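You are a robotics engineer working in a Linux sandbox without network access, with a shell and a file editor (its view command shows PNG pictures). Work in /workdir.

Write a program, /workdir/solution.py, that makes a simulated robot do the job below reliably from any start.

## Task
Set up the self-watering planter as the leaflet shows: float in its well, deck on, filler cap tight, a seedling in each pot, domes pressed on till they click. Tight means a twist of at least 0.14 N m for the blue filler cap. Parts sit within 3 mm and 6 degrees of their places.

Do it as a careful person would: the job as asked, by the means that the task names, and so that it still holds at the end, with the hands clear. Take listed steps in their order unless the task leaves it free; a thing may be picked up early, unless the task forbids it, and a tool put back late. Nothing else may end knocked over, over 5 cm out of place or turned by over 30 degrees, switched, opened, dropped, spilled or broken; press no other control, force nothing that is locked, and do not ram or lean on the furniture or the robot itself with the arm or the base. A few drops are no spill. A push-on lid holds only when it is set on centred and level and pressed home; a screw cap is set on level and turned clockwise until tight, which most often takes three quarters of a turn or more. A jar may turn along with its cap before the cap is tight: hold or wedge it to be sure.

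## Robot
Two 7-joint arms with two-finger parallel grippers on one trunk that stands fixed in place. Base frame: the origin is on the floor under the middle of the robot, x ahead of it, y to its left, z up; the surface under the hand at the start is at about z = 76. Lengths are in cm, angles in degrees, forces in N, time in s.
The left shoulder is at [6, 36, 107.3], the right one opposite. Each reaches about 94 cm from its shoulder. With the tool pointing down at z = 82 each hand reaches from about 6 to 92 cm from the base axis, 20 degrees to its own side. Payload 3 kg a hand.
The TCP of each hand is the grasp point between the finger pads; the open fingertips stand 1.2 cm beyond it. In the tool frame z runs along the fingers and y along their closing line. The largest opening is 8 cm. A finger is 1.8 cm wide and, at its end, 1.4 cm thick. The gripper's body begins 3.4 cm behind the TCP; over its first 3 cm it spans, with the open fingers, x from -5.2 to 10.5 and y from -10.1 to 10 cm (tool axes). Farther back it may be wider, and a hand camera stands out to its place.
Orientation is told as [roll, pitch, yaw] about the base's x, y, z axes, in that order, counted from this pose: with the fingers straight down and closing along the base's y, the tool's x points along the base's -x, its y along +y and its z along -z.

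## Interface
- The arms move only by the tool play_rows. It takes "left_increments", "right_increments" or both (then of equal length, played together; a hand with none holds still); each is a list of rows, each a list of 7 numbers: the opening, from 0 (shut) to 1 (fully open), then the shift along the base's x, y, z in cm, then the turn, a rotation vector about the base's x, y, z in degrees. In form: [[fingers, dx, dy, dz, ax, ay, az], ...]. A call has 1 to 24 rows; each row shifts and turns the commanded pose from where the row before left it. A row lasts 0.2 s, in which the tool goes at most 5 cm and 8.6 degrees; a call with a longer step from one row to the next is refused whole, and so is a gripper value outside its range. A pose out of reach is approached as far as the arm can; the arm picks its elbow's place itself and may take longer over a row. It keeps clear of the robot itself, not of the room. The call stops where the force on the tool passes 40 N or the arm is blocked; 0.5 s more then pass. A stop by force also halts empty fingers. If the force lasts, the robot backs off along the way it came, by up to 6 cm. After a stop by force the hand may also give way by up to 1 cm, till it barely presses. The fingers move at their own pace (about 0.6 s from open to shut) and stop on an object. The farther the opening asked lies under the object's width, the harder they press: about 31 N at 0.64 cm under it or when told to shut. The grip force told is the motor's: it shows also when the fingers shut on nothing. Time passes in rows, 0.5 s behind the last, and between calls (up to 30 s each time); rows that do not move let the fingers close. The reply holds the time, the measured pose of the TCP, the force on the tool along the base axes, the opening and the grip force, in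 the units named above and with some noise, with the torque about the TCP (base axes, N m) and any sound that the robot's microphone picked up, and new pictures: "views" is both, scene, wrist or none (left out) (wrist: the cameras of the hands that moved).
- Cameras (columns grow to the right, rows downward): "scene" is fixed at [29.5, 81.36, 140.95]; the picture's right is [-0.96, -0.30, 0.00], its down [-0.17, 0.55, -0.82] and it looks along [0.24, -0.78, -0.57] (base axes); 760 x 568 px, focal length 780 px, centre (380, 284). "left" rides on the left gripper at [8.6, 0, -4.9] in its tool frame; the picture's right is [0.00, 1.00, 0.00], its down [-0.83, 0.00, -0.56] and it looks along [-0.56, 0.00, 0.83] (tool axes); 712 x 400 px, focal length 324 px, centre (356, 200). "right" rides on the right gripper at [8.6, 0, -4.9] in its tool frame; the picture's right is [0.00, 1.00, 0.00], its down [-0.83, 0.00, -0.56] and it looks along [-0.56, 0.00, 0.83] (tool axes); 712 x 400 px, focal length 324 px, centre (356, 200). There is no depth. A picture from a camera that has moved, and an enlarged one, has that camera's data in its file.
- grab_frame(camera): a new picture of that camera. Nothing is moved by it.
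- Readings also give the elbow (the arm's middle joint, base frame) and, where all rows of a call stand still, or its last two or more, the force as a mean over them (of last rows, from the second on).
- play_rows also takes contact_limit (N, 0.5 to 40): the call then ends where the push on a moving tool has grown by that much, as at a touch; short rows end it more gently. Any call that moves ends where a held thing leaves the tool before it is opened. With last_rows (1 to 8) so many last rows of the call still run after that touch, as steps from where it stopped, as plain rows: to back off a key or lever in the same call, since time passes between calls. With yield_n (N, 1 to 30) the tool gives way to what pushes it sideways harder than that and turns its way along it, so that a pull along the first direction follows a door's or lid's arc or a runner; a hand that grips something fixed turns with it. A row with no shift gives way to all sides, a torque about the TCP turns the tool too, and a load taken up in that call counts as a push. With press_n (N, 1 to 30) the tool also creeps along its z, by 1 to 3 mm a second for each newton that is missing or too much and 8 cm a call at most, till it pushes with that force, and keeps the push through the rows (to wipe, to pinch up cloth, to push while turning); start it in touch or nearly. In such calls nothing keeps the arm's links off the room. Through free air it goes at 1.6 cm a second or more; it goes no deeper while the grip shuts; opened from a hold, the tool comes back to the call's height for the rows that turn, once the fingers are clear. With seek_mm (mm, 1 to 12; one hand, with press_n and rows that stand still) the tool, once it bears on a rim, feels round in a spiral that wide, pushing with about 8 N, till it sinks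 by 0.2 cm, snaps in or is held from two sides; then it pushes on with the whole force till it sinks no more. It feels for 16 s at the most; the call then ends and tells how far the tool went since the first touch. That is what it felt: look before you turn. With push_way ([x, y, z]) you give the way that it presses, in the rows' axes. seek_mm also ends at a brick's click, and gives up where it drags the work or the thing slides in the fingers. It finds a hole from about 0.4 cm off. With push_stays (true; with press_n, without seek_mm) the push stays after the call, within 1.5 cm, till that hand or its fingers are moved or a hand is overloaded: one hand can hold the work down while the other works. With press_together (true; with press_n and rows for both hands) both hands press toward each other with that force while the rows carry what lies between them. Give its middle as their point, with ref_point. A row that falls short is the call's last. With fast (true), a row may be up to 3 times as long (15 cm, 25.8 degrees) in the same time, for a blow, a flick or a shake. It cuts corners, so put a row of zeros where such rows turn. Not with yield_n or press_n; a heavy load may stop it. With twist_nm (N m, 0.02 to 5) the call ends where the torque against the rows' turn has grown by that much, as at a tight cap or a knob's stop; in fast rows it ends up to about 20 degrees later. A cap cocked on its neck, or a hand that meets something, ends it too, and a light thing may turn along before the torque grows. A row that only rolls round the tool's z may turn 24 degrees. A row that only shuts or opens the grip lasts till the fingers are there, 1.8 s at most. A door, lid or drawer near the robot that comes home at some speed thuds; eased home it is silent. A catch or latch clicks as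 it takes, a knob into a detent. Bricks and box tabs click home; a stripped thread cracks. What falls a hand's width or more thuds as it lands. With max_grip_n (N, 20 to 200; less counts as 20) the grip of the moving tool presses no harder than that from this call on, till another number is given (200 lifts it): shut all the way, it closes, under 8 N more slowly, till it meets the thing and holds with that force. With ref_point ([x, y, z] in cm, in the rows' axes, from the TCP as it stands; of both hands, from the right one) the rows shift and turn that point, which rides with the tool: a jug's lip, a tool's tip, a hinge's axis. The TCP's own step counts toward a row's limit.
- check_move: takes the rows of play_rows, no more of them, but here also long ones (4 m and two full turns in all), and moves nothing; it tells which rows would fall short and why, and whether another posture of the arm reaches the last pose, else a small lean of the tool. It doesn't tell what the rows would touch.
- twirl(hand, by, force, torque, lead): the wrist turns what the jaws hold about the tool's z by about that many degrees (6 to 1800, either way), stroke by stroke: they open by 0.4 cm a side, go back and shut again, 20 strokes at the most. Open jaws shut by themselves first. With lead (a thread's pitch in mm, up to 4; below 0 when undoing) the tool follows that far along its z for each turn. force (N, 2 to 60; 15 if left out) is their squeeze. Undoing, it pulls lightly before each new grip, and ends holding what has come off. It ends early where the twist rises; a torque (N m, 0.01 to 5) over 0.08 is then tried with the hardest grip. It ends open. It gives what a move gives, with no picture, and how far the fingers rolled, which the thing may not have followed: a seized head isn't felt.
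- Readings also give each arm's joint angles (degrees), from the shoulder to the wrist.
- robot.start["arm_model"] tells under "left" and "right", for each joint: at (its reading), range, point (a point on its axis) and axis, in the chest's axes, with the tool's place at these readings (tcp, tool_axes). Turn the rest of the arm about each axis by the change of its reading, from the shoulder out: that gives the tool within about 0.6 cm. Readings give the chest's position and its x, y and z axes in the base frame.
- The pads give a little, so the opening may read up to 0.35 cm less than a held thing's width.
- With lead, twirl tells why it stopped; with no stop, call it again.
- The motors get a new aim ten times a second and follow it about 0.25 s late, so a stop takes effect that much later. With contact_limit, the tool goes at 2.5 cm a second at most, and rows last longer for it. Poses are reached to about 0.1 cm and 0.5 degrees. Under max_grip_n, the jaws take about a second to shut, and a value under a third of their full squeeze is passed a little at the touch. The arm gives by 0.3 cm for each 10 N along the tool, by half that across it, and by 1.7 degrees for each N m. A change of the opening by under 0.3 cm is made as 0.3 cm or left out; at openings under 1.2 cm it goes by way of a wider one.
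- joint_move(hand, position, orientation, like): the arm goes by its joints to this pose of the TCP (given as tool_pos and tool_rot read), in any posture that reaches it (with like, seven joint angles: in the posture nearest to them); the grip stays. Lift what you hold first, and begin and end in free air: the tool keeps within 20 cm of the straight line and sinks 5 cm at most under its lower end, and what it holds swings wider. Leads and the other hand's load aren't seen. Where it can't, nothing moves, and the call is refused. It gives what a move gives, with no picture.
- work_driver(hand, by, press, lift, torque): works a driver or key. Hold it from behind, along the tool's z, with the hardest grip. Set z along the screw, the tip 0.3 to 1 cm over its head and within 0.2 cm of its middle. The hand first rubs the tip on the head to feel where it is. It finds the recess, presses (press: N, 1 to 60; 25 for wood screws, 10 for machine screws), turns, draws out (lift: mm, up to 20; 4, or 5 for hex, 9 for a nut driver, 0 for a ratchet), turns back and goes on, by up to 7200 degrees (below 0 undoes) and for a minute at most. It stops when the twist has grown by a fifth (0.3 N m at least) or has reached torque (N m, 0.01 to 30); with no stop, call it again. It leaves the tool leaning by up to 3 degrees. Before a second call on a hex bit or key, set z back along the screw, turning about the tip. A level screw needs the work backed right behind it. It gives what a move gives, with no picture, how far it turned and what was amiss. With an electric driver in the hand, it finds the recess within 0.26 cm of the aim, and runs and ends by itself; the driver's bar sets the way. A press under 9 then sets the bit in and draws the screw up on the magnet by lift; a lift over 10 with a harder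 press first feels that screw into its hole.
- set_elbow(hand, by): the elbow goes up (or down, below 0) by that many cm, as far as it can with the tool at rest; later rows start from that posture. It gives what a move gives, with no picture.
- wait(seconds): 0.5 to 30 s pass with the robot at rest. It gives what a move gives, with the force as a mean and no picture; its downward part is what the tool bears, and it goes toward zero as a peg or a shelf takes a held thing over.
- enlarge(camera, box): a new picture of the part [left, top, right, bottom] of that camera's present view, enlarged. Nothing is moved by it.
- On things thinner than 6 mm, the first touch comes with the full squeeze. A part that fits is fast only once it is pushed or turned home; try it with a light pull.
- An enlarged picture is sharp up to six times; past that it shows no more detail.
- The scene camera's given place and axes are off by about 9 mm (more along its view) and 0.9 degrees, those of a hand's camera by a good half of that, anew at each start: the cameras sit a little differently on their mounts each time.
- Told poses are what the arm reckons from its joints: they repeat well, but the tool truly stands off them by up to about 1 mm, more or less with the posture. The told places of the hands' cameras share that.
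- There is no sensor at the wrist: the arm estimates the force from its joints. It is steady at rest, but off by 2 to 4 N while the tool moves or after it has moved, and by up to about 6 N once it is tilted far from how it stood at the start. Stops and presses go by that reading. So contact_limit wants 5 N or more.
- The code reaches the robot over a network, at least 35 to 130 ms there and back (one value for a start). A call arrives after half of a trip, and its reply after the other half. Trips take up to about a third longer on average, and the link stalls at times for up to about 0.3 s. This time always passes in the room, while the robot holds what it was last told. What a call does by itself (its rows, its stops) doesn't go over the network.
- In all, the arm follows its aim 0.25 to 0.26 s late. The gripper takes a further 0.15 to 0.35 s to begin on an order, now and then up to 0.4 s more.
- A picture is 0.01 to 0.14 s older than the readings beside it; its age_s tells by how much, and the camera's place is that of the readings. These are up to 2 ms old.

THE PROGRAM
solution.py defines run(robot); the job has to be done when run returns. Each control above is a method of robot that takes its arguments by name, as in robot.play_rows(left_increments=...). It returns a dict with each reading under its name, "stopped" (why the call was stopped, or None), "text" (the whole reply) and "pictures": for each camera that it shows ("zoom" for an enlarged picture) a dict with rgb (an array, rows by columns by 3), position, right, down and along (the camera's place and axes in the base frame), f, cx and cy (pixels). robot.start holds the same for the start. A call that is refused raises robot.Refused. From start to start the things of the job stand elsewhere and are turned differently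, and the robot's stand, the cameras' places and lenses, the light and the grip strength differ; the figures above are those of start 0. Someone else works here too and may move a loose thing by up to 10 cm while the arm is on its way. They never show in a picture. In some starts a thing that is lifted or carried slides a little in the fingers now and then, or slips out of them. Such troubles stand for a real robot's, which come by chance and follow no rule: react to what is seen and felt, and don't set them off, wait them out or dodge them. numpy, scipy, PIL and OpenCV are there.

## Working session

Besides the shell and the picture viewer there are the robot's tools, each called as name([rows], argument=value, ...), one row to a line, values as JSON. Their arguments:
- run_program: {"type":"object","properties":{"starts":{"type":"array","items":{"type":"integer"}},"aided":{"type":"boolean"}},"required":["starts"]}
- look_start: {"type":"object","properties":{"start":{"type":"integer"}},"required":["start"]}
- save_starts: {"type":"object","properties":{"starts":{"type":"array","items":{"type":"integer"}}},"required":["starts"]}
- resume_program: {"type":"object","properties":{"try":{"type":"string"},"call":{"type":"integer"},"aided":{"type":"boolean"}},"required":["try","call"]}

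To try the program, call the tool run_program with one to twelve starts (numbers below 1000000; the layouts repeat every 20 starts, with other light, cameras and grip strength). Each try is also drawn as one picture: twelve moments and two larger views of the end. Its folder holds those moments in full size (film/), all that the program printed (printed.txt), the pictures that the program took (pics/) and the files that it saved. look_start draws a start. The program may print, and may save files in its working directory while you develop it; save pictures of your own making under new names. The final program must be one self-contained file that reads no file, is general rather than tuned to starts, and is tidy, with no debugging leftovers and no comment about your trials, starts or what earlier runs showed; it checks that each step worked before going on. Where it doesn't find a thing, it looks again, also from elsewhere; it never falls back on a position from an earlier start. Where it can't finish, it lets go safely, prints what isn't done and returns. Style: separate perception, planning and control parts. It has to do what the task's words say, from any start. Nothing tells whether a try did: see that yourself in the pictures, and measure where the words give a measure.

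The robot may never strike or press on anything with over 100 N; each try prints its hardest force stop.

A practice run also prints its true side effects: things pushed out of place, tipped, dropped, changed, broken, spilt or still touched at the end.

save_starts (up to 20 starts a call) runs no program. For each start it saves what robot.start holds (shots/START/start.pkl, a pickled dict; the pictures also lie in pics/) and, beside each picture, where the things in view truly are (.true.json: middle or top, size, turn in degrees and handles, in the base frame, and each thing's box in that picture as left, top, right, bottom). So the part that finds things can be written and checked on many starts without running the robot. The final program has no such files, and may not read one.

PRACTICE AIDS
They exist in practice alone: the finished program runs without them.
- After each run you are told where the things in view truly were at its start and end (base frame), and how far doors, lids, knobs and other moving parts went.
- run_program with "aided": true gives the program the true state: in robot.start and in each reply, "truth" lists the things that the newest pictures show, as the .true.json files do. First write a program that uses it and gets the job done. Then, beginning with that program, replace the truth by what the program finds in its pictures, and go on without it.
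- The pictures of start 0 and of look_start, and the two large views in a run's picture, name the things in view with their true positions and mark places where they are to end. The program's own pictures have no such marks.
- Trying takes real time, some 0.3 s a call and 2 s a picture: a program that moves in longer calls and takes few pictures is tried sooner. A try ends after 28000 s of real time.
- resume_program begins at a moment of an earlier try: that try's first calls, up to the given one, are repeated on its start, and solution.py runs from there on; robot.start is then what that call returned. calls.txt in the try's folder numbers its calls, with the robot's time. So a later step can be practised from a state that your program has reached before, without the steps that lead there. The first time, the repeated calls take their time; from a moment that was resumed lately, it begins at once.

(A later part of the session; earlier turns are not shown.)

View /workdir/v/floats_final.png

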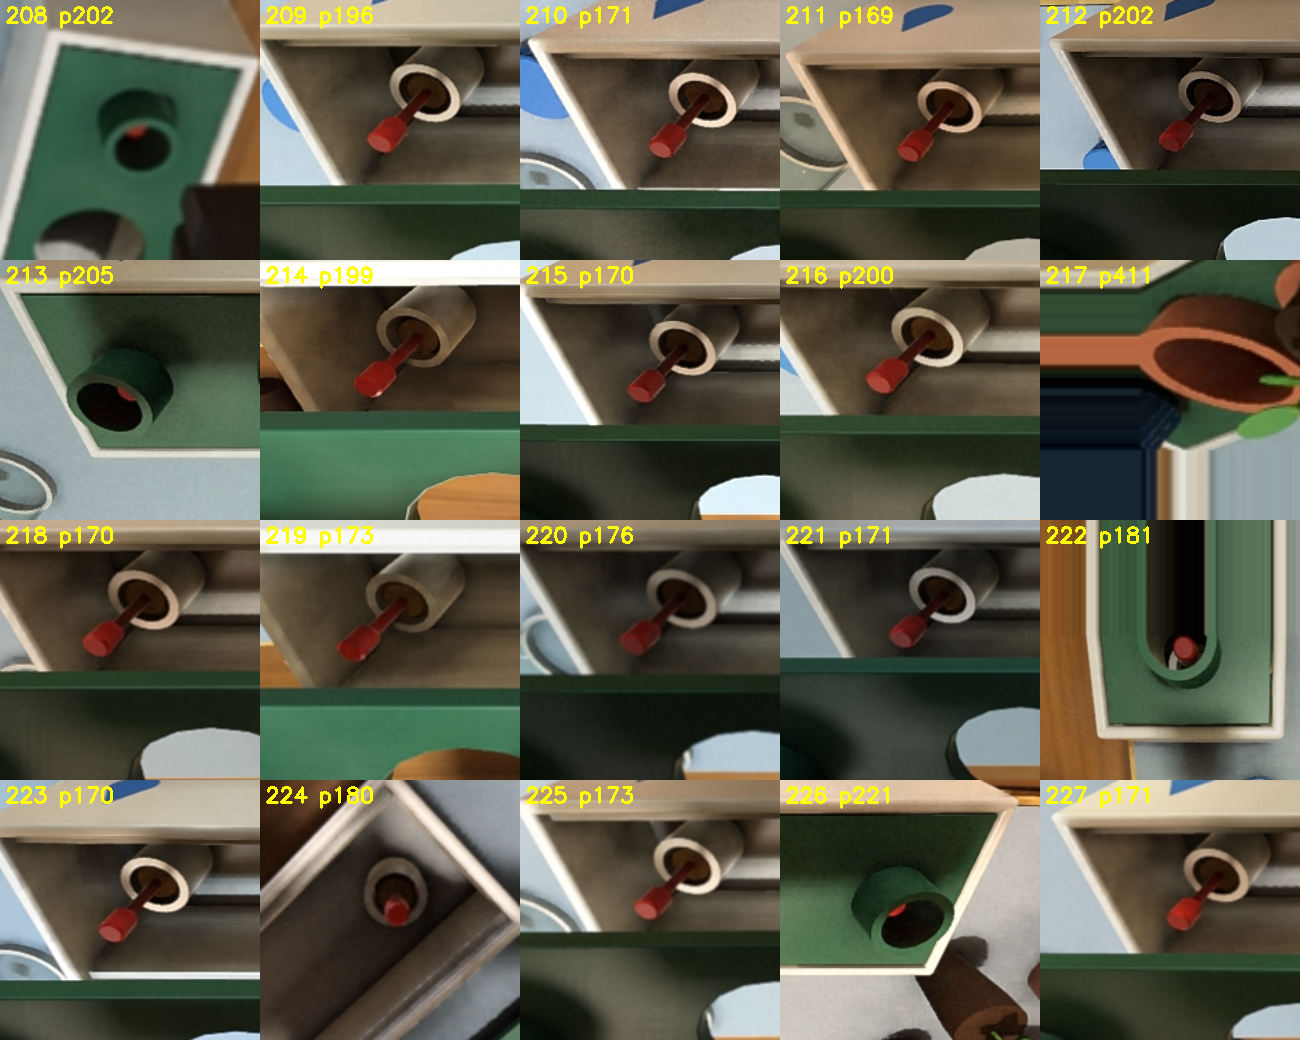

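```bash
cd /workdir && python - <<'EOF'
import glob,cv2,numpy as np
fs=[f for f in sorted(glob.glob('/workdir/runs/055_start217/pics/*.png')) if 140<int(f.split('/')[-1][:3])<182][-6:]
ims=[]
for f in fs:
    im=cv2.resize(cv2.imread(f),(534,300));cv2.putText(im,f.split('/')[-1],(5,22),0,.7,(0,255,255),2);ims.append(im)
while len(ims)<6: ims.append(ims[0]*0)
cv2.imwrite('/workdir/v/float217.png',np.vstack([np.hstack(ims[:3]),np.hstack(ims[3:])]))
EOF
md5sum solution.py
```

```text
e5158ab379f14da8931bc1a20a53637a  solution.py
```

View /workdir/v/float217.png

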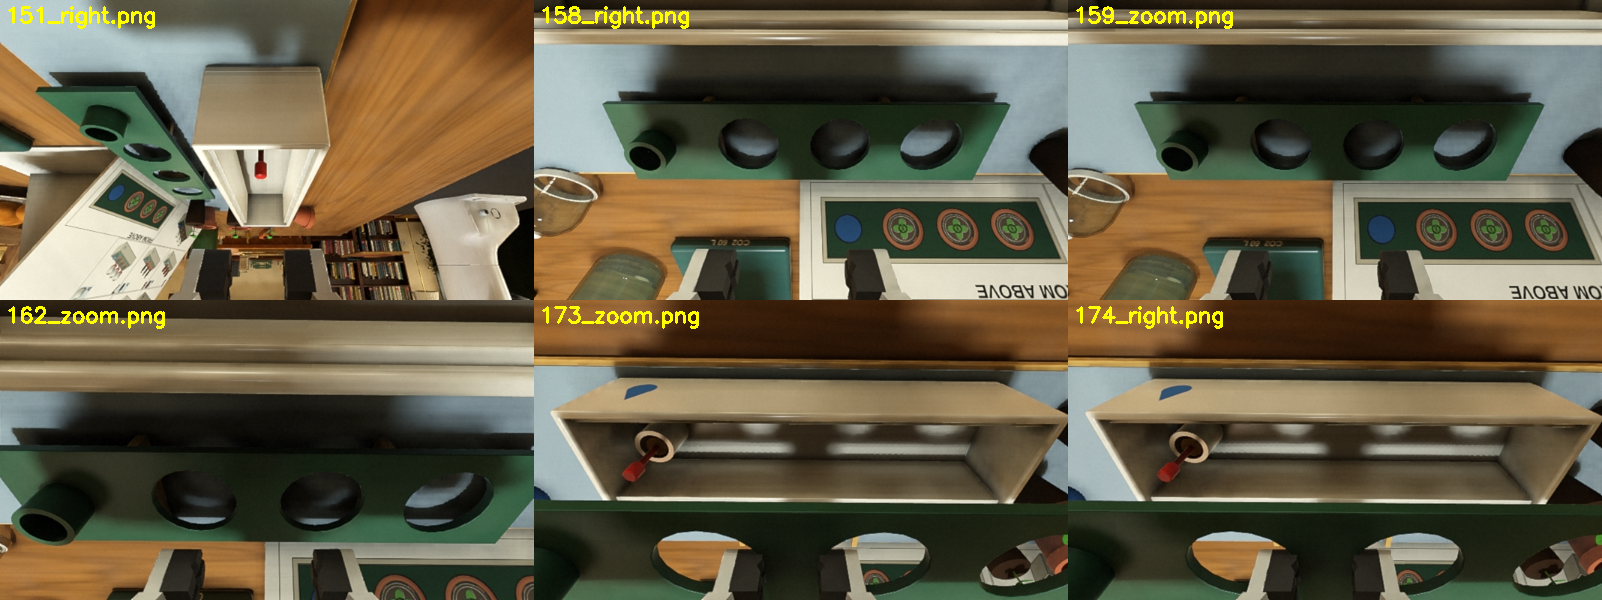

